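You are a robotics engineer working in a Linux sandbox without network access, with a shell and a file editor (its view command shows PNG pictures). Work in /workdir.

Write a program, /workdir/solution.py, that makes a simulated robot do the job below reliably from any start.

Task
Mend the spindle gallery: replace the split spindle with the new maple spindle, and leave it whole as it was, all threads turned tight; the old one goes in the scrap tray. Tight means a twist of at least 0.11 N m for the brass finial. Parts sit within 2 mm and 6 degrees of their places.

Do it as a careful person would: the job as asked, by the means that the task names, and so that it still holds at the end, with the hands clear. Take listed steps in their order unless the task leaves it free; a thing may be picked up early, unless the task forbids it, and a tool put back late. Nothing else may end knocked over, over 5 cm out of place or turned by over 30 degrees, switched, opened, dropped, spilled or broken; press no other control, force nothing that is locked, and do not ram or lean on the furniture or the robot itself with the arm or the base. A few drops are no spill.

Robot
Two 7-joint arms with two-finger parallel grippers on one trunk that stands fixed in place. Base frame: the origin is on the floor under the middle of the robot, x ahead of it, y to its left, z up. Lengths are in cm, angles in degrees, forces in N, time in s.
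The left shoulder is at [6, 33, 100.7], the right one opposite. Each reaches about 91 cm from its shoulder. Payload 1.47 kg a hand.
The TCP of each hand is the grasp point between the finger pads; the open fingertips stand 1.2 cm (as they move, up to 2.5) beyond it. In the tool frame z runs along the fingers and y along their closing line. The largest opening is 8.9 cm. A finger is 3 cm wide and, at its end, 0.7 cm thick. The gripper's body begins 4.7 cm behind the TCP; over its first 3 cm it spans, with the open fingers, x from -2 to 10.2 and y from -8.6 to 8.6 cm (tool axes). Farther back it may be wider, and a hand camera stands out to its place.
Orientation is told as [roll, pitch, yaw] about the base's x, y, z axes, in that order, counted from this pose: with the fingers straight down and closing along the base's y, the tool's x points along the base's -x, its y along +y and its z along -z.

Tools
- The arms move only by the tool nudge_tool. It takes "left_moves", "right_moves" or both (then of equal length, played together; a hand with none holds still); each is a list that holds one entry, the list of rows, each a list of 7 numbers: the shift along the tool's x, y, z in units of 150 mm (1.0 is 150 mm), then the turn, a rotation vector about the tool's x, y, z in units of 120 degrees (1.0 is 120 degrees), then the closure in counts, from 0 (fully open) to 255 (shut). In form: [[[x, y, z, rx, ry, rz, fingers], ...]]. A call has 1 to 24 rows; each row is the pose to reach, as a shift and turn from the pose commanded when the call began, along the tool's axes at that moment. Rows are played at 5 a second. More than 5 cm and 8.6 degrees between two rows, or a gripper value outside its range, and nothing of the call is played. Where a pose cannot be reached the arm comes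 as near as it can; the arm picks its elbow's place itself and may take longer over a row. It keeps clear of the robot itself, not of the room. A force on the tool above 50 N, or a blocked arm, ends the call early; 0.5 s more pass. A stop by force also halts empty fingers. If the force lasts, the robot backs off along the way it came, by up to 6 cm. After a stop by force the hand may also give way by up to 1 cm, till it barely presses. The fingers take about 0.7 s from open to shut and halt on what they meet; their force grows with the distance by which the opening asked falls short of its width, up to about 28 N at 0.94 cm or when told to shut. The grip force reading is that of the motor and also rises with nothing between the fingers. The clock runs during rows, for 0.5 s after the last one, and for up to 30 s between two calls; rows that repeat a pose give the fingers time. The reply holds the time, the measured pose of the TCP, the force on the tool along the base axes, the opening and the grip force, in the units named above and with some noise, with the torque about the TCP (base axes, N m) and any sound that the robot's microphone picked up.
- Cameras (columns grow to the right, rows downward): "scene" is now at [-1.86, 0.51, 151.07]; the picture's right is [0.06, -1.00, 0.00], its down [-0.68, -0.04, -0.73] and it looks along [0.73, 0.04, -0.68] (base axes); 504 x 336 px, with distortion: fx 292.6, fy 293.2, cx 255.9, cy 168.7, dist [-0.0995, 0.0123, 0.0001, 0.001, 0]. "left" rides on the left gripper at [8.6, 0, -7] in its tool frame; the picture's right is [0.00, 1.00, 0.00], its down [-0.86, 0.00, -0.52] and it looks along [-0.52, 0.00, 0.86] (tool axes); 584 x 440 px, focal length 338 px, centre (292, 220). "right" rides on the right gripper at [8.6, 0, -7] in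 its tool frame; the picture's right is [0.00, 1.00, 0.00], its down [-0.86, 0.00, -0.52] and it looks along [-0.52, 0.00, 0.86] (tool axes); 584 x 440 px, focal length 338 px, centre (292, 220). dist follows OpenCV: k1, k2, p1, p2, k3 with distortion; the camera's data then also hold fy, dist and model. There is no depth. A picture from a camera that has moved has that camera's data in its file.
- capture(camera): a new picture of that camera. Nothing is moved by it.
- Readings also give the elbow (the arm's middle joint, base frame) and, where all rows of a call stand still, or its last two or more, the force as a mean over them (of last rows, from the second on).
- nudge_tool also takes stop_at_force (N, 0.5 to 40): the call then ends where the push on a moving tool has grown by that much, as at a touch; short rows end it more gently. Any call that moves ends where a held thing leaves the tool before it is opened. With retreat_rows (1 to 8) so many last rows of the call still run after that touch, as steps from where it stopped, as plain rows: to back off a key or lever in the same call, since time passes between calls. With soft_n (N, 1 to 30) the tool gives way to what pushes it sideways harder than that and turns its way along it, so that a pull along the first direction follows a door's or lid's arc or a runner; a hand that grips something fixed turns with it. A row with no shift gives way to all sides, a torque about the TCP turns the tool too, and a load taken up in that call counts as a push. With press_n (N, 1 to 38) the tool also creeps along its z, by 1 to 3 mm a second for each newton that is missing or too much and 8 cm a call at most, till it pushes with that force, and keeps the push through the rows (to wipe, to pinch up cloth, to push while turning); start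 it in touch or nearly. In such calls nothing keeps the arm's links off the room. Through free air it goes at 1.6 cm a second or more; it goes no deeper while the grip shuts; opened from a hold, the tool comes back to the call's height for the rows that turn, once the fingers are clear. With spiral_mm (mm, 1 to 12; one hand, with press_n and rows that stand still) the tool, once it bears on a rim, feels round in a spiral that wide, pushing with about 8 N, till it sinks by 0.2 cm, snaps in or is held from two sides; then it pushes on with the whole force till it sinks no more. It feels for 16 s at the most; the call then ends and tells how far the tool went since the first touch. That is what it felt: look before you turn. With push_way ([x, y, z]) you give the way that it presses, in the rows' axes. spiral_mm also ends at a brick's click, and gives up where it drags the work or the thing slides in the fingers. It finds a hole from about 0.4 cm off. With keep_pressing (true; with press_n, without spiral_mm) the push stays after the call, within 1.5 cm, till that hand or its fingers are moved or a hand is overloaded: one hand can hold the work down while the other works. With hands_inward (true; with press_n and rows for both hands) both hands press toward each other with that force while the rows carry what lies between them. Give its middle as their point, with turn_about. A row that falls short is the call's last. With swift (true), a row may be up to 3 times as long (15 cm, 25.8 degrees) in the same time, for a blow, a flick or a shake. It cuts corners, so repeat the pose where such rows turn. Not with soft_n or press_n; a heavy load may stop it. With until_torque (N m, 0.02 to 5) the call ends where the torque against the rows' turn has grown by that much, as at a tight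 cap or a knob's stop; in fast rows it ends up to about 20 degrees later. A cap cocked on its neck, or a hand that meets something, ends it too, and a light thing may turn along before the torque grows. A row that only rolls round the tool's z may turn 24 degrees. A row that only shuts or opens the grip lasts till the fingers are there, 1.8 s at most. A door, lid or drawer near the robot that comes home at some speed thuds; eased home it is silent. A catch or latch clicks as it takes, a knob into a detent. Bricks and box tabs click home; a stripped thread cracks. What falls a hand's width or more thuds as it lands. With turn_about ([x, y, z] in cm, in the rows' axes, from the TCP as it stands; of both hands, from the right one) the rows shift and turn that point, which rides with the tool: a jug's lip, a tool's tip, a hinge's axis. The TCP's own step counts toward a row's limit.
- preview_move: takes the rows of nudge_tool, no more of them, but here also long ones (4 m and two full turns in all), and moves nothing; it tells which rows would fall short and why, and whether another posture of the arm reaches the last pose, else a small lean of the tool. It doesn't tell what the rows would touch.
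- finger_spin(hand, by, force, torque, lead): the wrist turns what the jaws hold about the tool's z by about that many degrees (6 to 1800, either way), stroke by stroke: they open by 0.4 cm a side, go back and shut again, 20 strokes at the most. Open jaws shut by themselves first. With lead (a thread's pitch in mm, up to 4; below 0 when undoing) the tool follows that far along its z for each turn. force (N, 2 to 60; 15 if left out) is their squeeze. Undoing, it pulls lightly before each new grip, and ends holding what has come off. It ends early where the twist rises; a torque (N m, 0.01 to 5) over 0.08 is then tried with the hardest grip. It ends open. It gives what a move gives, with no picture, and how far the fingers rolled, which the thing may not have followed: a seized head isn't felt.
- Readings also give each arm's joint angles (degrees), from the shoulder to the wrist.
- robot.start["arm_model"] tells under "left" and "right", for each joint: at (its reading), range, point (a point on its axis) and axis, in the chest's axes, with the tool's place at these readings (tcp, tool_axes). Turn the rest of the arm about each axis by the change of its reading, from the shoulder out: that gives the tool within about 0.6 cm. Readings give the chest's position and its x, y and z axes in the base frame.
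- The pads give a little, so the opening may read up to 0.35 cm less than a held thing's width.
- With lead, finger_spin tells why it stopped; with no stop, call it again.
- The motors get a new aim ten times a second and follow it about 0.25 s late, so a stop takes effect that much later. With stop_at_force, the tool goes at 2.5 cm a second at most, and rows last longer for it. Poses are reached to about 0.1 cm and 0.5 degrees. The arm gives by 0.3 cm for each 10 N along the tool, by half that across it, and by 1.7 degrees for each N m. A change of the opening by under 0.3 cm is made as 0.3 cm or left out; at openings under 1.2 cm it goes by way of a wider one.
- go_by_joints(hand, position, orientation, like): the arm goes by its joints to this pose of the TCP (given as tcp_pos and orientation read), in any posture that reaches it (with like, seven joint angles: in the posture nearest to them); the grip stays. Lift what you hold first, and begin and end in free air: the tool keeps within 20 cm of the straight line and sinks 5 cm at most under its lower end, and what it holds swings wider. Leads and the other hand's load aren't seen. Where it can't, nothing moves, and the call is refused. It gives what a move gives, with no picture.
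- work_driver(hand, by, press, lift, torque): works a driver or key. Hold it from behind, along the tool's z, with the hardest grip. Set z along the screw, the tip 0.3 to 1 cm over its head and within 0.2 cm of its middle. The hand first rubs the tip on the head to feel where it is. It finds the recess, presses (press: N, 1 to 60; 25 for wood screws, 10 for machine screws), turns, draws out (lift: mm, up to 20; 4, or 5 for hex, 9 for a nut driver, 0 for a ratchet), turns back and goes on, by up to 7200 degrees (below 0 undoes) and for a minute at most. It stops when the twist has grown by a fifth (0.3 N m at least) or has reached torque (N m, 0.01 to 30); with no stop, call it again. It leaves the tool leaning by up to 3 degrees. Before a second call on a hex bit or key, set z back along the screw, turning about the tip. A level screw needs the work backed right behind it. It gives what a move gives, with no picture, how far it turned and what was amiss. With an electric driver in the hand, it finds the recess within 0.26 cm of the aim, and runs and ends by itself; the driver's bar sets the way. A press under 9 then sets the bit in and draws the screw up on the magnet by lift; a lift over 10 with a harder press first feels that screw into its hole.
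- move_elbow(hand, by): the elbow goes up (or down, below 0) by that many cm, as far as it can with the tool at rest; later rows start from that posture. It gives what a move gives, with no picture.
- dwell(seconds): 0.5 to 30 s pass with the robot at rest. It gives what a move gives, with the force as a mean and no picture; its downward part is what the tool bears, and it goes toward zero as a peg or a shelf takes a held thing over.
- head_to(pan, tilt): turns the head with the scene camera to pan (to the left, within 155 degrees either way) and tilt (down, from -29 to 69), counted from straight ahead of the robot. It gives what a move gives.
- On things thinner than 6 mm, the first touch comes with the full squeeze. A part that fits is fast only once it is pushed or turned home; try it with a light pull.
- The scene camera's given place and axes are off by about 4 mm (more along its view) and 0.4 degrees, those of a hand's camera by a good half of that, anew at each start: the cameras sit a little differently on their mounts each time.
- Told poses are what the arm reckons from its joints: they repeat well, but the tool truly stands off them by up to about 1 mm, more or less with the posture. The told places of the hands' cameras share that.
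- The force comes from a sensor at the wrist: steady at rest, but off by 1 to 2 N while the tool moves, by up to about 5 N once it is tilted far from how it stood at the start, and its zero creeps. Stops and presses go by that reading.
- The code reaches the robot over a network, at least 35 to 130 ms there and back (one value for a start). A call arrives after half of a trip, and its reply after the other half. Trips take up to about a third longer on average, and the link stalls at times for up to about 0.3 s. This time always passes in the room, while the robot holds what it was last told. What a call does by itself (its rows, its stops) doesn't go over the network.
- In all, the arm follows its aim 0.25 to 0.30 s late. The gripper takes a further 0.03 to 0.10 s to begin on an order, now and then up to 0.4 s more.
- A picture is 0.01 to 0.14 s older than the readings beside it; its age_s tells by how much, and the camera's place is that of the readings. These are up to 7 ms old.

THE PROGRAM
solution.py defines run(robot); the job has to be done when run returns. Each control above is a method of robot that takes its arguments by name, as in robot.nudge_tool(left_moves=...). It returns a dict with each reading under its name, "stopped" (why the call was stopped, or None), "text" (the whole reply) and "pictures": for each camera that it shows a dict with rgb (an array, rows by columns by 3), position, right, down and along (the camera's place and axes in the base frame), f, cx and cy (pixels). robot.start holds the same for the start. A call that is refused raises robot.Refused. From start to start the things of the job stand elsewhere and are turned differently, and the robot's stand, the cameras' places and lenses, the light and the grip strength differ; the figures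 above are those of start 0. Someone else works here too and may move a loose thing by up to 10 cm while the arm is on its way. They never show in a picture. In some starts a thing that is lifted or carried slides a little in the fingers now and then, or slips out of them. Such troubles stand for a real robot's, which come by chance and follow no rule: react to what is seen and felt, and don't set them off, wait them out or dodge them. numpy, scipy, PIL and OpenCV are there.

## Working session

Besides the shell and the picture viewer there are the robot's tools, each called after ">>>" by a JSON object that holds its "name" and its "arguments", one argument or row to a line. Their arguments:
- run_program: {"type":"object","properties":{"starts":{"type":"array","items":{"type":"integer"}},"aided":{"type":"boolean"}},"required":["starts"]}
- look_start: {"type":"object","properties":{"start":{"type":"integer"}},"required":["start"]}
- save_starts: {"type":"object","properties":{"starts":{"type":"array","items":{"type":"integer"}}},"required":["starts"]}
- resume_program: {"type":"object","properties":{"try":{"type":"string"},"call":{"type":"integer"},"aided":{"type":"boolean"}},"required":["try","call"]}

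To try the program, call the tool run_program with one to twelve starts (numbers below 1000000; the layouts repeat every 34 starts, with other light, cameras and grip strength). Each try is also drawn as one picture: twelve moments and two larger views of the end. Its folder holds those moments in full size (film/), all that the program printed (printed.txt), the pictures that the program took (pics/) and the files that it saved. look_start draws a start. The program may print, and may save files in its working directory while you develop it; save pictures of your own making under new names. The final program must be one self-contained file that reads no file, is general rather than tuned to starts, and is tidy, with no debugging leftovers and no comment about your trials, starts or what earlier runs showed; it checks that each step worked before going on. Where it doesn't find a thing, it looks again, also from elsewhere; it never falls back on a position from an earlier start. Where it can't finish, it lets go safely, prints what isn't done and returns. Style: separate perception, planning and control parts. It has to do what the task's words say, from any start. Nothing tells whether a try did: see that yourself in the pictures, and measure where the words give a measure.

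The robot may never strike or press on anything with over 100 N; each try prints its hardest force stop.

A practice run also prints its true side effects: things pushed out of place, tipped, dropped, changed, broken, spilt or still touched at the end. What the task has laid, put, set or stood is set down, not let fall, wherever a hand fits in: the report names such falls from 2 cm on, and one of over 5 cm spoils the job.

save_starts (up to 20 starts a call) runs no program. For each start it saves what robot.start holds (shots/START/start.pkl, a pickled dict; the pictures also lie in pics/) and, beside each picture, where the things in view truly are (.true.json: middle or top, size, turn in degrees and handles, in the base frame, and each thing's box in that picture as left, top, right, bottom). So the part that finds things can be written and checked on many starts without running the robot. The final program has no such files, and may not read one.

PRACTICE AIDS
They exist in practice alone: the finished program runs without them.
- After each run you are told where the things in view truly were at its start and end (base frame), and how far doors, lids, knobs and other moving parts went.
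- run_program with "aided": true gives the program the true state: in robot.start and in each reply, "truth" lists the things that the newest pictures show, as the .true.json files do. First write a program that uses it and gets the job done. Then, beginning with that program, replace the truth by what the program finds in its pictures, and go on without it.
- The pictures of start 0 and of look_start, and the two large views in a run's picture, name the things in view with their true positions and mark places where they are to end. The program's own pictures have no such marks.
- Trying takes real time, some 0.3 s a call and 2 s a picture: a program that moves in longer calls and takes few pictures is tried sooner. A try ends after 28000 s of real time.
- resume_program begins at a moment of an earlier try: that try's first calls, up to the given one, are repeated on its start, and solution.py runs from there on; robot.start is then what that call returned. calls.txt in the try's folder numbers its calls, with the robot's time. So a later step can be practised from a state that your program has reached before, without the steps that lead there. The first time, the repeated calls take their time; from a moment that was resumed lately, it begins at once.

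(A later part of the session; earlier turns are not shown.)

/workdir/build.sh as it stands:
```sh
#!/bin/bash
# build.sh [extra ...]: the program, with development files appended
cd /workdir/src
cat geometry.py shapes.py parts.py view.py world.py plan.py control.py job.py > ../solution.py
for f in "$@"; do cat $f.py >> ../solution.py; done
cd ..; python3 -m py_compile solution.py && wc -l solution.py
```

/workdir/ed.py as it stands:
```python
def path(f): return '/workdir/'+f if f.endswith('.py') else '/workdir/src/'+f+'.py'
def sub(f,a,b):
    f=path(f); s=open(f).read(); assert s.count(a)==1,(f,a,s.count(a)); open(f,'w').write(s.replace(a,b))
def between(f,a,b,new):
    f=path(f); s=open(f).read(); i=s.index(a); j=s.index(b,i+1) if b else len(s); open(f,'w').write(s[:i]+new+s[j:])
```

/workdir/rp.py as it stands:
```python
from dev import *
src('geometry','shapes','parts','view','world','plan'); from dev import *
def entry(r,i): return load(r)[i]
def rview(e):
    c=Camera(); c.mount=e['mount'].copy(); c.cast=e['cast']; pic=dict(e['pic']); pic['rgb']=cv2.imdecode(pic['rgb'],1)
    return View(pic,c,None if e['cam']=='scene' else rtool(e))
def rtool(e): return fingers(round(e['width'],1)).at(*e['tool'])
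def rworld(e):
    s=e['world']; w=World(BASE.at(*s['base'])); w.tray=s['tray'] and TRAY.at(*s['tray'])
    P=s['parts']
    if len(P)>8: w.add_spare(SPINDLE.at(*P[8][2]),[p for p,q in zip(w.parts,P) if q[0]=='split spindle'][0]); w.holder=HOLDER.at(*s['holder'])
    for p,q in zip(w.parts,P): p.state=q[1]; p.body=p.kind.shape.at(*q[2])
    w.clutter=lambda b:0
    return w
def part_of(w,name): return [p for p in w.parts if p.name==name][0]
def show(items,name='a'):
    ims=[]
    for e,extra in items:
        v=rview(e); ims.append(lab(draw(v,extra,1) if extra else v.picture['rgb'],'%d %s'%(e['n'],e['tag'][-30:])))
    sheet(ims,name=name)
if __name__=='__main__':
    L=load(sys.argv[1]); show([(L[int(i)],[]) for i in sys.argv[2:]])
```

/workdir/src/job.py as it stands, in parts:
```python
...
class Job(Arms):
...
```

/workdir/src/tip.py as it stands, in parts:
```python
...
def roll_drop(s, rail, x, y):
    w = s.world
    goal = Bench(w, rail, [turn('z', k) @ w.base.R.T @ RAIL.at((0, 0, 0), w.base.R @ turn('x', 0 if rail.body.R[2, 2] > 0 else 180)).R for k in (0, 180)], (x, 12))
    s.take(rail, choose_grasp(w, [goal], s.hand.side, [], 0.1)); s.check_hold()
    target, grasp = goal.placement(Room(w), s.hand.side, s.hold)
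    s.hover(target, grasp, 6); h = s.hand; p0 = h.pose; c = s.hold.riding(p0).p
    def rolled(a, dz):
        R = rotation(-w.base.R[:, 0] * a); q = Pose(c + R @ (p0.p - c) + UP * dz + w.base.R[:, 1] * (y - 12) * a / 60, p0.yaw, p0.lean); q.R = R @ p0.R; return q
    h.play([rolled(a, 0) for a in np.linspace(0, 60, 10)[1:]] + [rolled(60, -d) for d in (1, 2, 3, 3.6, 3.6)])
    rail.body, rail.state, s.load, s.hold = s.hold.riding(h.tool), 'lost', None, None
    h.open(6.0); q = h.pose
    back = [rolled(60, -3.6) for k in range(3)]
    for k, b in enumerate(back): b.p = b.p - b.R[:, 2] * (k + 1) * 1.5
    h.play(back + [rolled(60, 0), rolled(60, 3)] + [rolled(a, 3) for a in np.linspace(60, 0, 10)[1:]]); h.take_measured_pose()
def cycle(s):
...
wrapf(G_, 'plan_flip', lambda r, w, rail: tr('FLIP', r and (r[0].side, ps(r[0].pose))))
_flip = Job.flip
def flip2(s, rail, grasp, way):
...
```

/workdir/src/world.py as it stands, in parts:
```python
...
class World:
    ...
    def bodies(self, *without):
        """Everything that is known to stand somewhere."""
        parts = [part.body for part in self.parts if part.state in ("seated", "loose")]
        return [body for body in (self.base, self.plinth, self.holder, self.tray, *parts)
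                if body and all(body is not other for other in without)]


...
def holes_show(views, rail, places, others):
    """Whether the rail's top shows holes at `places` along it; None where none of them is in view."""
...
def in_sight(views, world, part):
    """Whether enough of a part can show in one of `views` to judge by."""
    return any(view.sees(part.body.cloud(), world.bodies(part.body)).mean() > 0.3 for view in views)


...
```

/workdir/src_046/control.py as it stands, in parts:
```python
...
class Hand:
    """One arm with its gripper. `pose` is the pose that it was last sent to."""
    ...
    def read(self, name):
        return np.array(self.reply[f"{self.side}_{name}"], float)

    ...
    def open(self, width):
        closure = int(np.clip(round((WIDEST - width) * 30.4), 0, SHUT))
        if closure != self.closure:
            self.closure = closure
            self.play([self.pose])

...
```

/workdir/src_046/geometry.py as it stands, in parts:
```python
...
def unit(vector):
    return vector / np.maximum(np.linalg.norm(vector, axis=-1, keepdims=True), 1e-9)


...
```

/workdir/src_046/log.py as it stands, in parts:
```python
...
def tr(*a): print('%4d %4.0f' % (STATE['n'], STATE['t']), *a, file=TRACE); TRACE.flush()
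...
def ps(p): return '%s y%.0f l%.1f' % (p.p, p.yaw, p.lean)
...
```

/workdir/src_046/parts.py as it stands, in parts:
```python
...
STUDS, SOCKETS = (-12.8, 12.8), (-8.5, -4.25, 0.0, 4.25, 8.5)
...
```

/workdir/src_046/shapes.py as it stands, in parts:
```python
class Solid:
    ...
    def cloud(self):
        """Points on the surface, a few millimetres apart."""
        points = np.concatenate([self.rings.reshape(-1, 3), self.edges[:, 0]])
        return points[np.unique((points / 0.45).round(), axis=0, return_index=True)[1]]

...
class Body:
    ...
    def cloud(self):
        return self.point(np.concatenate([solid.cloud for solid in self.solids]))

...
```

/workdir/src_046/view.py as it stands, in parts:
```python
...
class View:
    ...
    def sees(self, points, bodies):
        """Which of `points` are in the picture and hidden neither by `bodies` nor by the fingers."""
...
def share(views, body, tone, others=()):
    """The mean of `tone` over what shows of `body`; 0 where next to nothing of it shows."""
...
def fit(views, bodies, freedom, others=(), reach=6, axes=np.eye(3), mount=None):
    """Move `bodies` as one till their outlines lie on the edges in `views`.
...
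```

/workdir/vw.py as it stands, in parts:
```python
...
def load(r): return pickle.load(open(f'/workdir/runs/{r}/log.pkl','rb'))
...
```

>>> {"name": "run_program", "arguments": {
  "starts": [226,229,230],
  "aided": true
}}

```text
start 226: the program ran to its end; ended at 757 s after 524 calls; force stops 0; side effects: none; picture: runs/047_start226/film.png
truly, at the start (base frame, cm): maple spindle middle [60.0, 14.5, 86.1], turned -90.0 degrees; new maple spindle middle [57.0, 29.5, 85.1], turned -90.0 degrees; maple spindle middle [60.0, 6.0, 86.1], turned -90.0 degrees; maple spindle middle [60.0, 1.7, 86.1], turned -90.0 degrees; maple spindle middle [60.0, -2.5, 86.1], turned -90.0 degrees; gallery rail middle [60.0, 6.0, 90.3], turned -90.0 degrees; brass finial middle [60.0, 18.8, 92.7], turned -90.0 degrees; brass finial middle [60.0, -6.8, 92.7], turned -90.0 degrees; split spindle middle [60.0, 10.2, 86.1], turned -90.0 degrees; scrap tray top [57.0, -18.5, 80.4], turned -90.0 degrees; gallery base middle [60.0, 6.0, 86.3], turned -90.0 degrees; lid middle [75.5, -20.5, 99.3], turned -110.0 degrees; scrap tray middle [57.0, -18.5, 81.2], turned -90.0 degrees
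truly, at the end (base frame, cm): maple spindle middle [59.9, 14.5, 86.1], turned -90.0 degrees; new maple spindle middle [57.0, 29.5, 85.1], turned -90.0 degrees; maple spindle middle [60.0, 6.0, 86.1], turned -90.0 degrees; maple spindle middle [60.0, 1.8, 86.1], turned -90.0 degrees; maple spindle middle [60.0, -2.5, 86.1], turned -90.0 degrees; gallery rail middle [47.8, 52.1, 80.7], turned -90.0 degrees; brass finial middle [57.9, 39.1, 81.7], turned -104.0 degrees; brass finial middle [48.1, -10.9, 81.7], turned 31.0 degrees; split spindle middle [59.9, 10.2, 86.1], turned -90.0 degrees; scrap tray top [57.0, -18.5, 80.4], turned -90.0 degrees; scrap tray middle [57.0, -18.5, 81.2], turned -90.0 degrees; lid middle [75.5, -20.5, 99.3], turned -110.0 degrees
The gallery is mended, its finials are tight and the split spindle lies in the tray.

start 229: the program ran to its end; ended at 849 s after 552 calls; force stops 0; side effects: none; picture: runs/047_start229/film.png
truly, at the start (base frame, cm): maple spindle middle [65.0, 19.5, 86.1], turned -90.0 degrees; new maple spindle middle [62.0, 34.5, 85.1], turned -90.0 degrees; maple spindle middle [65.0, 11.0, 86.1], turned -90.0 degrees; maple spindle middle [65.0, 6.7, 86.1], turned -90.0 degrees; maple spindle middle [65.0, 2.5, 86.1], turned -90.0 degrees; gallery rail middle [65.0, 11.0, 90.3], turned -90.0 degrees; brass finial middle [65.0, 23.8, 92.7], turned -90.0 degrees; brass finial middle [65.0, -1.8, 92.7], turned -90.0 degrees; split spindle middle [65.0, 15.2, 86.1], turned -90.0 degrees; scrap tray top [62.0, -13.5, 80.4], turned -90.0 degrees; scrap tray middle [62.0, -13.5, 81.2], turned -90.0 degrees; gallery base middle [65.0, 11.0, 86.3], turned -90.0 degrees
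truly, at the end (base frame, cm): maple spindle middle [65.0, 19.5, 86.1], turned -90.0 degrees; new maple spindle middle [62.0, 34.5, 85.1], turned -90.0 degrees; maple spindle middle [64.9, 11.0, 86.1], turned -90.0 degrees; maple spindle middle [65.0, 6.8, 86.1], turned -90.0 degrees; maple spindle middle [65.0, 2.6, 86.1], turned -90.0 degrees; gallery rail middle [52.8, 57.1, 80.7], turned -90.0 degrees; brass finial middle [63.0, 44.1, 81.7], turned -104.0 degrees; brass finial middle [53.0, -5.8, 81.7], turned 90.0 degrees; split spindle middle [64.9, 15.3, 86.1], turned -90.0 degrees; scrap tray top [62.0, -13.5, 80.4], turned -90.0 degrees
The gallery is mended, its finials are tight and the split spindle lies in the tray.

start 230: the program ran to its end; ended at 947 s after 623 calls; force stops 0; side effects: none; picture: runs/047_start230/film.png
truly, at the start (base frame, cm): maple spindle middle [70.0, 24.5, 86.1], turned -90.0 degrees; new maple spindle middle [67.0, 39.5, 85.1], turned -90.0 degrees; maple spindle middle [70.0, 16.0, 86.1], turned -90.0 degrees; maple spindle middle [70.0, 11.7, 86.1], turned -90.0 degrees; maple spindle middle [70.0, 7.5, 86.1], turned -90.0 degrees; gallery rail middle [70.0, 16.0, 90.3], turned -90.0 degrees; brass finial middle [70.0, 28.8, 92.7], turned -90.0 degrees; brass finial middle [70.0, 3.2, 92.7], turned -90.0 degrees; split spindle middle [70.0, 20.2, 86.1], turned -90.0 degrees; scrap tray top [67.0, -8.5, 80.4], turned -90.0 degrees; scrap tray middle [67.0, -8.5, 81.2], turned -90.0 degrees
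truly, at the end (base frame, cm): maple spindle middle [69.9, 24.6, 86.1], turned -90.0 degrees; new maple spindle middle [67.0, 39.5, 85.1], turned -90.0 degrees; maple spindle middle [69.9, 16.1, 86.1], turned -90.0 degrees; maple spindle middle [69.9, 11.8, 86.1], turned -90.0 degrees; maple spindle middle [69.9, 7.6, 86.1], turned -90.0 degrees; gallery rail middle [57.7, 62.1, 80.7], turned -90.0 degrees; brass finial middle [67.8, 49.0, 81.7], turned -109.0 degrees; brass finial middle [58.0, -1.0, 81.7], turned 74.0 degrees; split spindle middle [69.9, 20.3, 86.1], turned -90.0 degrees; scrap tray top [67.0, -8.5, 80.4], turned -90.0 degrees
The gallery is mended, its finials are tight and the split spindle lies in the tray.
```

```bash
cd /workdir; for s in 226 229 230; do echo == $s; grep -E "trial|FLIP|TIP|TRUE|MISHAP|RECOVERED|DROP|DRAG|SOUND|STOP|PREVIEW|WRIST" runs/047_start$s/trace.txt | cut -c1-170; done; grep "   flip" runs/047_start226/trace.txt | head -12 | cut -c1-200
```

```text
== 226
 206  331 BRING trial 0
 258  387 FLIP ('left', '[47.97 13.37 82.95] y90 l-40.0')
 267  395 MISHAP FAILED the rail is not where it was
 269  399 BRING trial 1
 277  409 TRUE (array([20.4, 11.9,  0.8]), 0, -90.0)
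 305  463 WRIST left [-56.7, 45.3, 79.7, 151.6, -163.2, 47.3, 48.3]
 307  468 WRIST left [-118.9, -44.2, 113.6, 97.2, -111.9, -77.3, 66.1]
 307  468 DROP
 310  478 WRIST left [-19.0, -18.9, 0.5, 114.2, 0.0, 84.6, -0.3]
 319  488 TRUE (array([ 4.2, 10. ,  0.8]), 0, -90.0)
 368  554 RECOVERED
 368  554 BRING trial 2
 414  594 FLIP ('left', '[47.89 13.1  82.94] y90 l-40.0')
 425  604 MISHAP FAILED the rail is not where it was
 427  608 BRING trial 3
 435  618 TRUE (array([20.2, 12. ,  0.8]), 0, -90.0)
 462  668 WRIST left [151.5, -49.0, -124.2, 159.0, 7.3, -73.1, -118.2]
 464  673 WRIST left [60.3, -2.0, -42.5, 130.9, 32.2, 46.9, -93.7]
 464  673 DROP
 472  681 TRUE (array([8.9, 9.2, 0.8]), 0, -91.0)
 521  750 RECOVERED
== 229
 246  437 BRING trial 0
 292  490 FLIP ('left', '[53.05 18.48 83.02] y90 l-40.0')
 298  496 MISHAP FAILED the rail is not where it was
 300  500 BRING trial 1
 308  510 TRUE (array([20.2, 12. ,  0.7]), 0, -90.0)
 335  563 WRIST left [-53.8, 44.8, 52.9, 159.4, -14.6, -56.4, -116.8]
 337  567 WRIST left [-76.4, 31.7, 86.2, 123.8, -8.6, 50.0, -76.5]
 337  567 DROP
 345  576 TRUE (array([14.1, 10. ,  0.7]), 0, -90.0)
 393  643 RECOVERED
 393  643 BRING trial 2
 439  682 FLIP ('left', '[52.97 18.31 83.02] y90 l-40.0')
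 449  692 MISHAP FAILED the rail is not where it was
 451  696 BRING trial 3
 459  706 TRUE (array([20. , 12. ,  0.7]), 0, -90.0)
 487  758 WRIST left [-42.2, 42.6, 49.9, 156.8, -9.0, -59.4, -113.1]
 489  762 WRIST left [-71.2, 32.3, 85.4, 123.1, -10.4, 48.9, -71.5]
 489  762 DROP
 497  771 TRUE (array([10.9,  9.1,  0.7]), 0, -90.0)
 549  842 RECOVERED
== 230
 277  468 BRING trial 0
 326  526 FLIP ('left', '[57.86 23.55 82.97] y90 l-40.0')
 334  534 MISHAP FAILED the rail is not where it was
 336  538 BRING trial 1
 344  548 TRUE (array([20.1, 11.9,  0.8]), 0, -90.0)
 377  604 WRIST left [-55.9, 47.1, 51.0, 145.7, -22.0, -43.0, -112.4]
 379  609 WRIST left [-64.8, 35.0, 73.8, 111.4, -10.3, 55.9, -79.4]
 379  609 DROP
 387  618 TRUE (array([12.1,  7.2,  0.8]), 0, -91.0)
 387  618 DRAG rail [12.15  7.24  0.73] ('left', '[63.42 28.77 83.85] y210 l0.0', array([-3.46, -2.  ,  0.  ]))
 412  671 TRUE (array([11.2,  8.7,  0.8]), 0, -90.0)
 463  739 RECOVERED
 463  739 BRING trial 2
 510  778 FLIP ('left', '[57.75 23.52 82.98] y90 l-40.0')
 517  785 MISHAP FAILED the rail is not where it was
 519  789 BRING trial 3
 527  799 TRUE (array([20.1, 12. ,  0.8]), 0, -90.0)
 555  852 WRIST left [-71.8, 73.3, 76.2, 149.6, 14.0, -44.0, -163.0]
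 557  857 WRIST left [-53.6, 22.3, 58.2, 112.2, 7.3, 54.5, -91.9]
 557  857 DROP
 565  866 TRUE (array([11.9,  8.8,  0.8]), 0, -90.0)
 620  939 RECOVERED
```

```bash
cd /workdir; grep -B12 "MISHAP FAILED" runs/047_start226/trace.txt | head -30 | cut -c1-170; cat > /tmp/c.py <<'E'
from rp import *
L=load('047_start226'); es=[e for e in L if 'flip' in e['tag']]
show([(e,[part_of(rworld(e),'rail').body]) for e in es[:4]])
E
PYTHONPATH=.:$PYTHONPATH python3 /tmp/c.py
```

```text
 232  358   hold rail [ 0.06 -0.    0.03] err [-0.04 -0.27 -0.04] tilt 1/0
 232  358 set_down [47.88 25.98 80.58] [47.88 23.61 83.  ] y90 l25.3
 238  370   pic 20 bring/put/set_down/check_hold
 238  370   hold rail [-0.02 -0.01 -0.03] err [ 0.03 -0.23 -0.14] tilt 0/1
 255  384   let go [47.97 26.   80.61] loose
 258  387   pic 21 bring/put/set_down
 258  387   match rail mark 0.91 moved [-0.01  0.02 -0.01] err [-0.04 -0.19 -0.13] tilt 0/0
 258  387 FLIP ('left', '[47.97 13.37 82.95] y90 l-40.0')
 262  391   pic 22 flip2/flip/take/approach/aim
 262  391   match rail mark 0.68 moved [0.03 0.27 0.03] err [-0.02  0.08 -0.1 ] tilt 0/0
 267  395   pic 23 flip2/flip/take/approach/aim
 267  395   match rail mark 0.25 moved [-0.   -0.    0.03] err [-0.02  0.08 -0.07] tilt 0/0
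 267  395 MISHAP FAILED the rail is not where it was
--
 391  573   hold rail [ 0.01 -0.01 -0.09] err [ 0.02 -0.26 -0.1 ] tilt 0/0
 391  573 set_down [47.87 25.81 80.58] [47.86 23.33 82.95] y90 l25.4
 395  578   pic 39 bring/put/set_down/check_hold
 395  578   hold rail [-0.02 -0.01 -0.01] err [-0.04 -0.27 -0.07] tilt 0/0
 411  591   let go [47.93 25.77 80.6 ] loose
 414  594   pic 40 bring/put/set_down
 414  594   match rail mark 0.91 moved [-0.03 -0.02 -0.01] err [ 0.   -0.25 -0.13] tilt 0/0
 414  594 FLIP ('left', '[47.89 13.1  82.94] y90 l-40.0')
 418  598   pic 41 flip2/flip/take/approach/aim
 418  598   match rail mark 0.71 moved [0.04 0.33 0.05] err [ 0.04  0.08 -0.08] tilt 0/0
 425  604   pic 42 flip2/flip/take/approach/aim
 425  604   match rail mark 0.27 moved [ 0.03 -0.07  0.04] err [ 0.07  0.   -0.04] tilt 0/0
 425  604 MISHAP FAILED the rail is not where it was
```

View /workdir/pics/a.png

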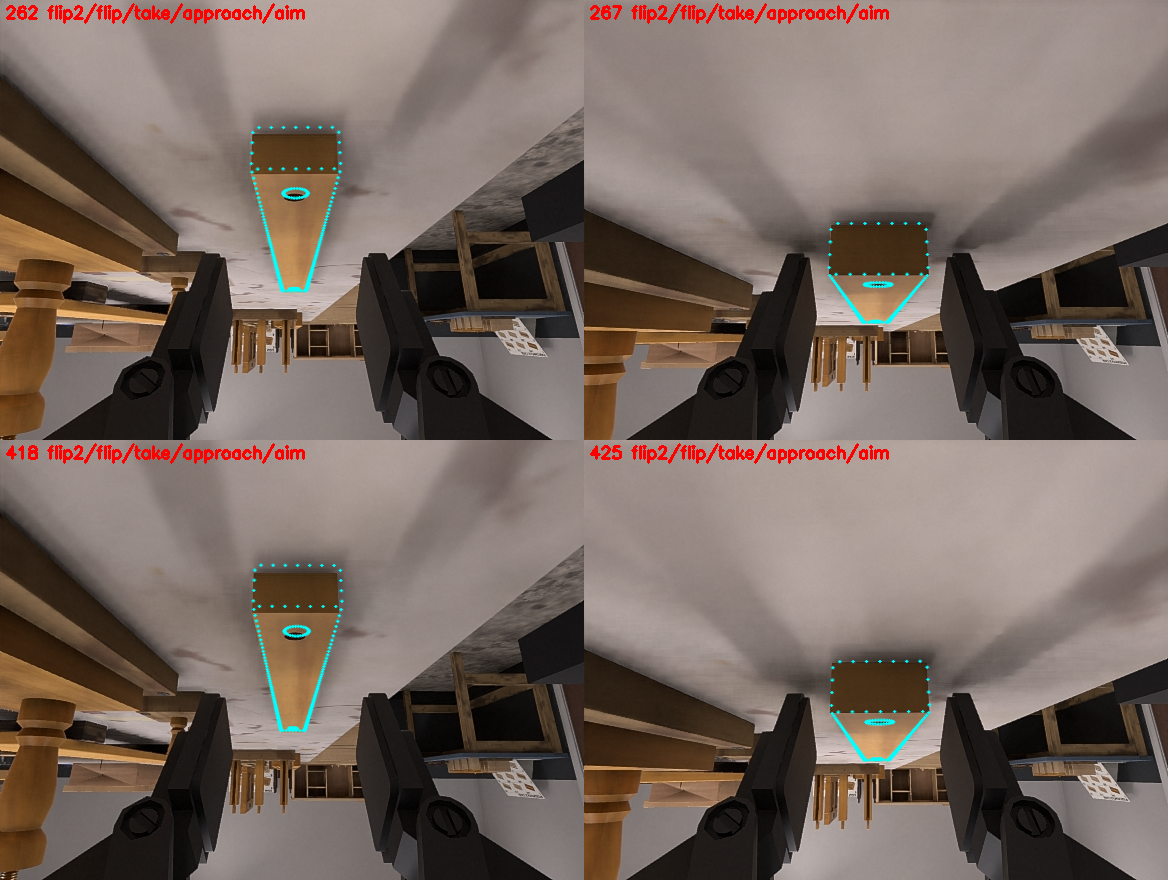

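```bash
cd /workdir; cat > /tmp/c.py <<'E'
from rp import *
for r in ('047_start226','047_start229','047_start230'):
  L=load(r); es=[e for e in L if 'flip' in e['tag']]
  for e in es:
    w=rworld(e); p=part_of(w,'rail'); v=rview(e); known=w.bodies(p.body)
    b,f=fit([v],[p.body],(0.4,0.4,0.03,0,0,2.5),known,8)
    print(e['n'],'%.2f'%f,holes_show([v],b,STUDS,known),'%.2f'%share([v],b,golden,known),'%.2f'%(unit(v.eye-b.p)@b.R[:,2]),v.sees(b.cloud(),known).mean())
E
PYTHONPATH=.:$PYTHONPATH python3 /tmp/c.py
```

```text
262 0.88 None 0.46 0.21 1.0
267 0.84 None 0.18 0.09 1.0
418 0.87 None 0.49 0.22 1.0
425 0.86 None 0.19 0.10 1.0
295 0.88 None 0.49 0.21 1.0
298 0.86 None 0.20 0.09 1.0
443 0.87 None 0.48 0.21 1.0
449 0.90 None 0.20 0.09 1.0
330 0.89 None 0.44 0.21 1.0
334 0.91 None 0.19 0.09 1.0
514 0.89 None 0.45 0.22 1.0
517 0.88 None 0.19 0.09 1.0
```

```bash
cd /workdir; cat > /tmp/e.py <<'E'
from ed import *
sub('src/world.py','''    """Whether enough of a part can show in one of `views` to judge by."""
    return any(view.sees(part.body.cloud(), world.bodies(part.body)).mean() > 0.3 for view in views)
''','''    """Whether enough of a part can show in one of `views`, and from high enough, to judge by."""
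    return any(view.sees(part.body.cloud(), world.bodies(part.body)).mean() > 0.3
               for view in views if unit(view.eye - part.body.p)[2] > 0.15)
''')
s=open('src/tip.py').read()
s=s.replace("a / 60","a / A").replace("np.linspace(0, 60, 10)","np.linspace(0, A, 12)").replace("np.linspace(60, 0, 10)","np.linspace(A, 0, 12)").replace("rolled(60,","rolled(A,").replace("    def rolled(a, dz):","    A = 72\n    def rolled(a, dz):").replace("(1, 2, 3, 3.6, 3.6)","(1, 2, 2.4, 2.4)").replace("-3.6","-2.4")
open('src/tip.py','w').write(s)
E
PYTHONPATH=.:$PYTHONPATH python3 /tmp/e.py; ./build.sh log tip
```

```text
2092 solution.py
```

>>> {"name": "run_program", "arguments": {
  "starts": [226,229,230],
  "aided": true
}}

```text
start 226: the program crashed; ended at 432 s after 299 calls; force stops 0; side effects: none; picture: runs/048_start226/film.png
truly, at the start (base frame, cm): maple spindle middle [60.0, 14.5, 86.1], turned -90.0 degrees; new maple spindle middle [57.0, 29.5, 85.1], turned -90.0 degrees; maple spindle middle [60.0, 6.0, 86.1], turned -90.0 degrees; maple spindle middle [60.0, 1.7, 86.1], turned -90.0 degrees; maple spindle middle [60.0, -2.5, 86.1], turned -90.0 degrees; gallery rail middle [60.0, 6.0, 90.3], turned -90.0 degrees; brass finial middle [60.0, 18.8, 92.7], turned -90.0 degrees; brass finial middle [60.0, -6.8, 92.7], turned -90.0 degrees; split spindle middle [60.0, 10.2, 86.1], turned -90.0 degrees; scrap tray top [57.0, -18.5, 80.4], turned -90.0 degrees; gallery base middle [60.0, 6.0, 86.3], turned -90.0 degrees; lid middle [75.5, -20.5, 99.3], turned -110.0 degrees; scrap tray middle [57.0, -18.5, 81.2], turned -90.0 degrees
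truly, at the end (base frame, cm): maple spindle middle [59.9, 14.4, 86.1], turned -90.0 degrees; new maple spindle middle [57.0, 29.5, 85.1], turned -90.0 degrees; maple spindle middle [60.0, 5.9, 86.1], turned -90.0 degrees; maple spindle middle [60.0, 1.7, 86.1], turned -90.0 degrees; maple spindle middle [60.0, -2.6, 86.1], turned -90.0 degrees; gallery rail middle [48.0, 32.8, 80.7], turned 90.0 degrees; brass finial middle [57.9, 39.0, 81.7], turned -104.0 degrees; brass finial middle [48.0, -10.9, 81.7], turned 31.0 degrees; split spindle middle [60.0, 10.2, 86.1], turned -90.0 degrees; scrap tray top [57.0, -18.5, 80.4], turned -90.0 degrees; dyed maple slat middle [76.0, 60.5, 82.8], turned -90.0 degrees; sanding block middle [73.5, 16.0, 81.5], turned -82.0 degrees; gallery base middle [60.0, 5.9, 86.3], turned -90.0 degrees; scrap tray middle [57.0, -18.5, 81.2], turned -90.0 degrees; lid middle [75.5, -20.5, 99.3], turned -110.0 degrees; end rail middle [55.5, 88.5, 87.4], turned 90.0 degrees
Traceback (most recent call last):
  File "solution.py", line 2039, in run
    try: real_run(Spy(robot))
         ~~~~~~~~^^^^^^^^^^^^
  File "solution.py", line 1931, in run
    steps[0][1]()
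    ~~~~~~~~~~~^^
  File "solution.py", line 2071, in <lambda>
    Job.steps = lambda s: [('survey', s.survey), ('cycle', lambda: cycle(s))]
                                                                   ~~~~~^^^
  File "solution.py", line 2067, in cycle
    if k in (0, 2): s.flip(rail, *plan_flip(w, rail)); tr('FLIPPED'); s.find(rail)
                    ~~~~~~^^^^^^^^^^^^^^^^^^^^^^^^^^^
  File "solution.py", line 2091, in flip2
    finally: del h.play
                 ^^^^^^
AttributeError: 'Hand' object has no attribute 'play'

start 229: the program crashed; ended at 550 s after 345 calls; force stops 0; side effects: none; picture: runs/048_start229/film.png
truly, at the start (base frame, cm): maple spindle middle [65.0, 19.5, 86.1], turned -90.0 degrees; new maple spindle middle [62.0, 34.5, 85.1], turned -90.0 degrees; maple spindle middle [65.0, 11.0, 86.1], turned -90.0 degrees; maple spindle middle [65.0, 6.7, 86.1], turned -90.0 degrees; maple spindle middle [65.0, 2.5, 86.1], turned -90.0 degrees; gallery rail middle [65.0, 11.0, 90.3], turned -90.0 degrees; brass finial middle [65.0, 23.8, 92.7], turned -90.0 degrees; brass finial middle [65.0, -1.8, 92.7], turned -90.0 degrees; split spindle middle [65.0, 15.2, 86.1], turned -90.0 degrees; scrap tray top [62.0, -13.5, 80.4], turned -90.0 degrees; scrap tray middle [62.0, -13.5, 81.2], turned -90.0 degrees; gallery base middle [65.0, 11.0, 86.3], turned -90.0 degrees
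truly, at the end (base frame, cm): maple spindle middle [65.0, 19.5, 86.1], turned -90.0 degrees; new maple spindle middle [62.0, 34.5, 85.1], turned -90.0 degrees; maple spindle middle [65.0, 11.0, 86.1], turned -90.0 degrees; maple spindle middle [65.0, 6.8, 86.1], turned -90.0 degrees; maple spindle middle [65.0, 2.5, 86.1], turned -90.0 degrees; gallery rail middle [53.0, 37.9, 80.7], turned 90.0 degrees; brass finial middle [62.9, 44.1, 81.7], turned 135.0 degrees; brass finial middle [53.0, -5.9, 81.7], turned 90.0 degrees; split spindle middle [65.0, 15.2, 86.1], turned -90.0 degrees; scrap tray top [62.0, -13.5, 80.4], turned -90.0 degrees; dyed maple slat middle [81.0, 65.5, 82.8], turned -90.0 degrees; sanding block middle [78.5, 21.0, 81.5], turned -82.0 degrees; gallery base middle [65.0, 11.0, 86.3], turned -90.0 degrees; end rail middle [60.5, 93.5, 87.4], turned 90.0 degrees; end rail middle [66.3, 93.5, 87.4], turned -90.0 degrees
Traceback (most recent call last):
  File "solution.py", line 2039, in run
    try: real_run(Spy(robot))
         ~~~~~~~~^^^^^^^^^^^^
  File "solution.py", line 1931, in run
    steps[0][1]()
    ~~~~~~~~~~~^^
  File "solution.py", line 2071, in <lambda>
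    Job.steps = lambda s: [('survey', s.survey), ('cycle', lambda: cycle(s))]
                                                                   ~~~~~^^^
  File "solution.py", line 2067, in cycle
    if k in (0, 2): s.flip(rail, *plan_flip(w, rail)); tr('FLIPPED'); s.find(rail)
                    ~~~~~~^^^^^^^^^^^^^^^^^^^^^^^^^^^
  File "solution.py", line 2091, in flip2
    finally: del h.play
                 ^^^^^^
AttributeError: 'Hand' object has no attribute 'play'

start 230: the program crashed; ended at 563 s after 366 calls; force stops 0; side effects: none; picture: runs/048_start230/film.png
truly, at the start (base frame, cm): maple spindle middle [70.0, 24.5, 86.1], turned -90.0 degrees; new maple spindle middle [67.0, 39.5, 85.1], turned -90.0 degrees; maple spindle middle [70.0, 16.0, 86.1], turned -90.0 degrees; maple spindle middle [70.0, 11.7, 86.1], turned -90.0 degrees; maple spindle middle [70.0, 7.5, 86.1], turned -90.0 degrees; gallery rail middle [70.0, 16.0, 90.3], turned -90.0 degrees; brass finial middle [70.0, 28.8, 92.7], turned -90.0 degrees; brass finial middle [70.0, 3.2, 92.7], turned -90.0 degrees; split spindle middle [70.0, 20.2, 86.1], turned -90.0 degrees; scrap tray top [67.0, -8.5, 80.4], turned -90.0 degrees; scrap tray middle [67.0, -8.5, 81.2], turned -90.0 degrees
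truly, at the end (base frame, cm): maple spindle middle [69.9, 24.6, 86.1], turned -90.0 degrees; new maple spindle middle [67.0, 39.5, 85.1], turned -90.0 degrees; maple spindle middle [69.9, 16.1, 86.1], turned -90.0 degrees; maple spindle middle [69.9, 11.8, 86.1], turned -90.0 degrees; maple spindle middle [69.9, 7.6, 86.1], turned -90.0 degrees; gallery rail middle [58.0, 43.0, 80.7], turned 90.0 degrees; brass finial middle [67.9, 49.1, 81.7], turned -111.0 degrees; brass finial middle [57.8, -1.0, 81.7], turned 74.0 degrees; split spindle middle [69.9, 20.3, 86.1], turned -90.0 degrees; scrap tray top [67.0, -8.5, 80.4], turned -90.0 degrees; dyed maple slat middle [86.0, 70.5, 82.8], turned -90.0 degrees; sanding block middle [83.5, 26.0, 81.5], turned -82.0 degrees; gallery base middle [69.9, 16.1, 86.3], turned -90.0 degrees; end rail middle [65.5, 98.5, 87.4], turned 90.0 degrees; end rail middle [71.3, 98.5, 87.4], turned -90.0 degrees
Traceback (most recent call last):
  File "solution.py", line 2039, in run
    try: real_run(Spy(robot))
         ~~~~~~~~^^^^^^^^^^^^
  File "solution.py", line 1931, in run
    steps[0][1]()
    ~~~~~~~~~~~^^
  File "solution.py", line 2071, in <lambda>
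    Job.steps = lambda s: [('survey', s.survey), ('cycle', lambda: cycle(s))]
                                                                   ~~~~~^^^
  File "solution.py", line 2067, in cycle
    if k in (0, 2): s.flip(rail, *plan_flip(w, rail)); tr('FLIPPED'); s.find(rail)
                    ~~~~~~^^^^^^^^^^^^^^^^^^^^^^^^^^^
  File "solution.py", line 2091, in flip2
    finally: del h.play
                 ^^^^^^
AttributeError: 'Hand' object has no attribute 'play'
```

```bash
cd /workdir; python3 - <<'E'
s=open('src/tip.py').read()
i=s.index('_flip = Job.flip')
s=s[:i]+'''_flip, _hplay, WAY = Job.flip, Hand.play, [None]
def flip2(s, rail, grasp, way):
    WAY[0] = way; _flip(s, rail, grasp, way)
def hplay(h, poses, **o):
    if poses is not WAY[0]: return _hplay(h, poses, **o)
    for k in range(0, len(poses), 4):
        _hplay(h, poses[k:k + 4]); tr('   flip', ps(h.pose), h.read('ft_force'), h.read('wrist_torque'), h.width)
Job.flip, Hand.play = flip2, hplay
'''
open('src/tip.py','w').write(s)
E
./build.sh log tip; grep -A22 "FLIP" runs/048_start226/trace.txt | cut -c1-170
```

```text
2089 solution.py
 255  382 FLIP ('left', '[48.05 13.25 82.95] y90 l-40.0')
 259  386   pic 22 flip2/flip/take/approach/aim
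 259  386   match rail mark 0.68 moved [0.04 0.31 0.03] err [ 0.07  0.1  -0.1 ] tilt 0/0
 266  393   pic 23 flip2/flip/take/approach/aim
 279  404   draw rail take True [-0.6 -0.8 -0.8 -0.9 -0.7 -0.8 -1.1 -1.  -0.8 -0.7]
 297  430   let go [47.99 25.85 78.99] lost
 299  432 cpu 23
```

>>> {"name": "run_program", "arguments": {
  "starts": [226,229,230],
  "aided": true
}}

```text
start 226: the program ran to its end; ended at 1404 s after 1052 calls; force stops 0; side effects: none; picture: runs/049_start226/film.png
truly, at the start (base frame, cm): maple spindle middle [60.0, 14.5, 86.1], turned -90.0 degrees; new maple spindle middle [57.0, 29.5, 85.1], turned -90.0 degrees; maple spindle middle [60.0, 6.0, 86.1], turned -90.0 degrees; maple spindle middle [60.0, 1.7, 86.1], turned -90.0 degrees; maple spindle middle [60.0, -2.5, 86.1], turned -90.0 degrees; gallery rail middle [60.0, 6.0, 90.3], turned -90.0 degrees; brass finial middle [60.0, 18.8, 92.7], turned -90.0 degrees; brass finial middle [60.0, -6.8, 92.7], turned -90.0 degrees; split spindle middle [60.0, 10.2, 86.1], turned -90.0 degrees; scrap tray top [57.0, -18.5, 80.4], turned -90.0 degrees; gallery base middle [60.0, 6.0, 86.3], turned -90.0 degrees; lid middle [75.5, -20.5, 99.3], turned -110.0 degrees; scrap tray middle [57.0, -18.5, 81.2], turned -90.0 degrees
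truly, at the end (base frame, cm): maple spindle middle [59.9, 14.4, 86.1], turned -90.0 degrees; new maple spindle middle [57.0, 29.5, 85.1], turned -90.0 degrees; maple spindle middle [60.0, 5.9, 86.1], turned -90.0 degrees; maple spindle middle [60.0, 1.7, 86.1], turned -90.0 degrees; maple spindle middle [60.0, -2.6, 86.1], turned -90.0 degrees; gallery rail middle [47.9, 51.9, 80.7], turned -90.0 degrees; brass finial middle [57.9, 38.9, 81.7], turned -104.0 degrees; brass finial middle [48.0, -10.9, 81.7], turned 31.0 degrees; split spindle middle [59.9, 10.2, 86.1], turned -90.0 degrees; scrap tray top [57.0, -18.5, 80.4], turned -90.0 degrees; scrap tray middle [57.0, -18.5, 81.2], turned -90.0 degrees; lid middle [75.5, -20.5, 99.3], turned -110.0 degrees
The gallery is mended, its finials are tight and the split spindle lies in the tray.

start 229: the program ran to its end; ended at 1598 s after 1133 calls; force stops 0; side effects: none; picture: runs/049_start229/film.png
truly, at the start (base frame, cm): maple spindle middle [65.0, 19.5, 86.1], turned -90.0 degrees; new maple spindle middle [62.0, 34.5, 85.1], turned -90.0 degrees; maple spindle middle [65.0, 11.0, 86.1], turned -90.0 degrees; maple spindle middle [65.0, 6.7, 86.1], turned -90.0 degrees; maple spindle middle [65.0, 2.5, 86.1], turned -90.0 degrees; gallery rail middle [65.0, 11.0, 90.3], turned -90.0 degrees; brass finial middle [65.0, 23.8, 92.7], turned -90.0 degrees; brass finial middle [65.0, -1.8, 92.7], turned -90.0 degrees; split spindle middle [65.0, 15.2, 86.1], turned -90.0 degrees; scrap tray top [62.0, -13.5, 80.4], turned -90.0 degrees; scrap tray middle [62.0, -13.5, 81.2], turned -90.0 degrees; gallery base middle [65.0, 11.0, 86.3], turned -90.0 degrees
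truly, at the end (base frame, cm): maple spindle middle [65.1, 19.4, 86.1], turned -90.0 degrees; maple spindle middle [65.1, 10.9, 86.1], turned -90.0 degrees; maple spindle middle [65.1, 6.7, 86.1], turned -90.0 degrees; maple spindle middle [65.1, 2.5, 86.1], turned -90.0 degrees; gallery rail middle [53.2, 57.0, 80.7], turned -90.0 degrees; brass finial middle [63.0, 44.0, 81.7], turned -105.0 degrees; brass finial middle [53.0, -5.9, 81.7], turned -153.0 degrees; split spindle middle [65.1, 15.2, 86.1], turned -90.0 degrees; scrap tray top [62.0, -13.5, 80.4], turned -90.0 degrees
The gallery is mended, its finials are tight and the split spindle lies in the tray.

start 230: the program ran to its end; ended at 1201 s after 800 calls; force stops 0; side effects: none; picture: runs/049_start230/film.png
truly, at the start (base frame, cm): maple spindle middle [70.0, 24.5, 86.1], turned -90.0 degrees; new maple spindle middle [67.0, 39.5, 85.1], turned -90.0 degrees; maple spindle middle [70.0, 16.0, 86.1], turned -90.0 degrees; maple spindle middle [70.0, 11.7, 86.1], turned -90.0 degrees; maple spindle middle [70.0, 7.5, 86.1], turned -90.0 degrees; gallery rail middle [70.0, 16.0, 90.3], turned -90.0 degrees; brass finial middle [70.0, 28.8, 92.7], turned -90.0 degrees; brass finial middle [70.0, 3.2, 92.7], turned -90.0 degrees; split spindle middle [70.0, 20.2, 86.1], turned -90.0 degrees; scrap tray top [67.0, -8.5, 80.4], turned -90.0 degrees; scrap tray middle [67.0, -8.5, 81.2], turned -90.0 degrees
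truly, at the end (base frame, cm): maple spindle middle [69.9, 24.6, 86.1], turned -90.0 degrees; new maple spindle middle [67.0, 39.5, 85.1], turned -90.0 degrees; maple spindle middle [69.9, 16.1, 86.1], turned -90.0 degrees; maple spindle middle [69.9, 11.8, 86.1], turned -90.0 degrees; maple spindle middle [69.9, 7.6, 86.1], turned -90.0 degrees; gallery rail middle [57.9, 62.3, 80.7], turned -90.0 degrees; brass finial middle [67.9, 49.0, 81.7], turned -106.0 degrees; brass finial middle [58.0, -1.0, 81.7], turned 73.0 degrees; split spindle middle [69.9, 20.3, 86.1], turned -90.0 degrees; scrap tray top [67.0, -8.5, 80.4], turned -90.0 degrees
The gallery is mended, its finials are tight and the split spindle lies in the tray.
```

```bash
cd /workdir; for s in 226 229 230; do echo == $s; grep -E "trial|FLIP|TIP|TRUE|MISHAP|RECOVERED|DROP|DRAG|SOUND|STOP|PREVIEW" runs/049_start$s/trace.txt | cut -c1-150; done; grep "   flip" runs/049_start226/trace.txt | head -11 | cut -c1-200
```

```text
== 226
 206  327 BRING trial 0
 256  381 FLIP ('left', '[47.91 13.4  82.92] y90 l-40.0')
 306  434 FLIPPED
 314  444 TRUE (array([27.2, 11.9,  0.9]), 180, 90.0)
 314  444 FLIP ('left', '[48.05 20.19 82.94] y90 l-40.0')
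 371  529 TRUE (array([34. , 12. ,  0.9]), 0, -89.0)
 418  594 RECOVERED
 418  594 BRING trial 1
 498  668 DROP
 506  677 TRUE (array([9.5, 8. , 0.9]), 0, -87.0)
 506  677 DRAG rail [9.4  7.96 0.63] ('left', '[52.95 15.11 83.75] y0 l0.0', array([-4.  , -0.02,  0.  ]))
 531  735 TRUE (array([ 9.4, 10.7,  0.9]), 0, -90.0)
 582  803 RECOVERED
 582  803 BRING trial 2
 631  844 FLIP ('left', '[47.86 13.03 82.91] y90 l-40.0')
 681  899 FLIPPED
 689  909 TRUE (array([26.9, 12. ,  0.9]), 180, 90.0)
 721  970 DROP
 729  979 TRUE (array([5.9, 7.7, 0.9]), 180, 92.0)
 729  979 FLIP None
 729  979 DRAG rail [5.78 7.64 0.71] ('left', '[53.28 11.49 83.82] y0 l0.0', array([-4.  , -0.02,  0.  ]))
 754 1039 TRUE (array([ 5.7, 10.5,  0.9]), 180, 83.0)
 754 1039 FLIP None
 806 1109 FLIP ('left', '[47.9  13.08 82.9 ] y90 l-40.0')
 868 1174 TRUE (array([26.9, 12. ,  0.9]), 0, -90.0)
 915 1240 RECOVERED
 915 1240 BRING trial 3
 992 1318 DROP
1000 1326 TRUE (array([4.5, 9.3, 0.9]), 0, -87.0)
1049 1397 RECOVERED
== 229
 254  447 BRING trial 0
 303  502 FLIP ('left', '[53.07 18.44 83.  ] y90 l-40.0')
 360  561 FLIPPED
 368  571 TRUE
 368  571 FLIP ('left', '[53.08 25.17 82.98] y90 l-40.0')
 442  669 MISHAP rail the arm fell short [53.3  49.36 85.71] y89 l18.0 4.61
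 452  682 TRUE (array([24.4, 12. ,  0.8]), 0, -91.0)
 500  750 RECOVERED
 500  750 BRING trial 1
 576  820 DROP
 584  828 TRUE (array([5.8, 7.6, 0.8]), 0, -90.0)
 584  828 DRAG rail [5.78 7.5  0.67] ('left', '[58.64 16.71 83.84] y0 l0.0', array([-4.  , -0.01,  0.  ]))
 610  888 TRUE (array([5.7, 9.5, 0.8]), 0, -88.0)
 610  888 DRAG rail [5.67 9.32 0.68] ('left', '[56.82 16.6  84.06] y0 l0.0', array([-4.  , -0.01,  0.  ]))
 639  950 TRUE (array([ 5.6, 11.9,  0.8]), 0, -88.0)
 687 1019 RECOVERED
 687 1019 BRING trial 2
 714 1042 STOP stopped in row 15 (left hand): the held thing left the tool; the commanded pose is now the
 714 1042 MISHAP rail stopped in row 15 (left hand): the held thing left the tool [53.12 29.6  86.63] y90 l24.8 0.0
 725 1055 TRUE (array([25.4, 11.9,  0.8]), 0, -90.0)
 725 1055 FLIP ('left', '[53.37 23.71 82.96] y90 l-40.0')
 776 1137 FLIPPED
 784 1146 TRUE
 803 1190 STOP stopped in row 1 (left hand): the held thing left the tool; the commanded pose is now the 
 803 1190 MISHAP FAILED stopped in row 1 (left hand): the held thing left the tool
 806 1193 BRING trial 3
 814 1203 TRUE
 814 1203 FLIP ('left', '[53.35 30.41 82.95] y90 l-40.0')
 917 1326 MISHAP rail nothing bears it there [53.14 62.79 74.1 ] y90 l4.1 2.6
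 930 1339 MISHAP rail the arm fell short [53.15 43.73 88.  ] y90 l27.3 2.6
 982 1400 FLIP ('left', '[53.13 18.15 83.02] y90 l-40.0')
 986 1405 MISHAP rail the rail is not where it was [53.13 18.15 86.02] y90 l-40.0 4.64
 996 1419 TRUE (array([27.1, 12. ,  0.8]), 0, -90.0)
1073 1515 DROP
1081 1523 TRUE (array([10.8,  8.7,  0.8]), 0, -89.0)
1130 1591 RECOVERED
== 230
 278  468 BRING trial 0
 329  524 FLIP ('left', '[57.82 23.44 82.98] y90 l-40.0')
 352  545 SOUND heard: thud
 352  545 STOP stopped in row 8 (left hand): the held thing left the tool; the commanded pose is now the 
 352  545 MISHAP FAILED stopped in row 8 (left hand): the held thing left the tool
 355  548 BRING trial 1
 363  557 TRUE (array([19.9, 12. ,  0.8]), 0, -90.0)
 385  602 STOP stopped in row 1 (left hand): the held thing left the tool; the commanded pose is now the 
 385  602 MISHAP FAILED stopped in row 1 (left hand): the held thing left the tool
 388  605 BRING trial 2
 396  615 TRUE (array([19.8, 12.1,  0.8]), 0, -91.0)
 396  615 FLIP ('left', '[57.44 23.34 82.95] y89 l-40.0')
 446  693 FLIPPED
 454  703 TRUE
 485  763 DROP
 493  772 TRUE (array([11.1,  9.8,  0.8]), 180, 92.0)
 493  772 FLIP ('left', '[59.6  39.95 83.08] y272 l-40.0')
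 551  859 TRUE (array([4.5, 9.6, 0.8]), 0, -88.0)
 578  907 STOP stopped in row 6 (left hand): the held thing left the tool; the commanded pose is now the 
 578  907 MISHAP rail stopped in row 6 (left hand): the held thing left the tool [59.76 26.77 87.83] y92 l25.0 0.0
 589  920 TRUE (array([ 9.1, 10. ,  0.8]), 0, -88.0)
 641  993 RECOVERED
 641  993 BRING trial 3
 717 1064 DROP
 725 1072 TRUE (array([10.9,  7.9,  0.8]), 0, -90.0)
 725 1072 DRAG rail [10.95  7.95  0.71] ('left', '[62.87 27.1  83.85] y180 l0.0', array([-4.,  0.,  0.]))
 750 1126 TRUE (array([10.9, 10.2,  0.8]), 0, -86.0)
 797 1194 RECOVERED
 281  406    flip [ 47.91  13.98 109.88] y90 l-20.1 [ 0.6  0.1 -1. ] [-0.08  0.08  0.03] 2.59
 282  408    flip [ 47.91  14.76 109.03] y90 l6.4 [-0.3  0.9 -0.6] [-0.17 -0.03  0.01] 2.59
 283  409    flip [ 47.91  15.53 108.17] y90 l32.9 [ 0.1  0.2 -0.3] [-0.03  0.03 -0.01] 2.59
 284  411    flip [ 47.91  16.31 107.32] y90 l59.4 [ 0.6  0.7 -0.2] [ 0.03  0.04 -0.07] 2.59
 285  412    flip [ 47.91  21.12 106.77] y90 l66.0 [ 0.9  0.6 -0.3] [ 0.05  0.05 -0.11] 2.59
 286  413    flip [ 47.91  27.1  105.42] y90 l66.0 [1.3 0.  1.4] [-0.19  0.06 -0.14] 2.59
 287  415    flip [ 47.91  33.96 102.39] y90 l65.0 [0.9 0.9 2.2] [-0.18  0.05 -0.1 ] 2.59
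 288  416    flip [47.91 42.25 95.61] y90 l42.0 [0.6 0.7 0.8] [-0.27  0.06 -0.05] 2.59
 289  418    flip [47.91 44.66 91.32] y90 l27.6 [0.1 0.5 1. ] [-0.26  0.02  0.01] 2.59
 290  419    flip [47.91 45.75 86.58] y90 l12.1 [0.1 0.3 0. ] [-0.06  0.    0.  ] 2.59
 291  420    flip [47.91 45.78 84.09] y90 l4.1 [0.1 0.3 0.6] [-0.23  0.02  0.02] 2.59
```

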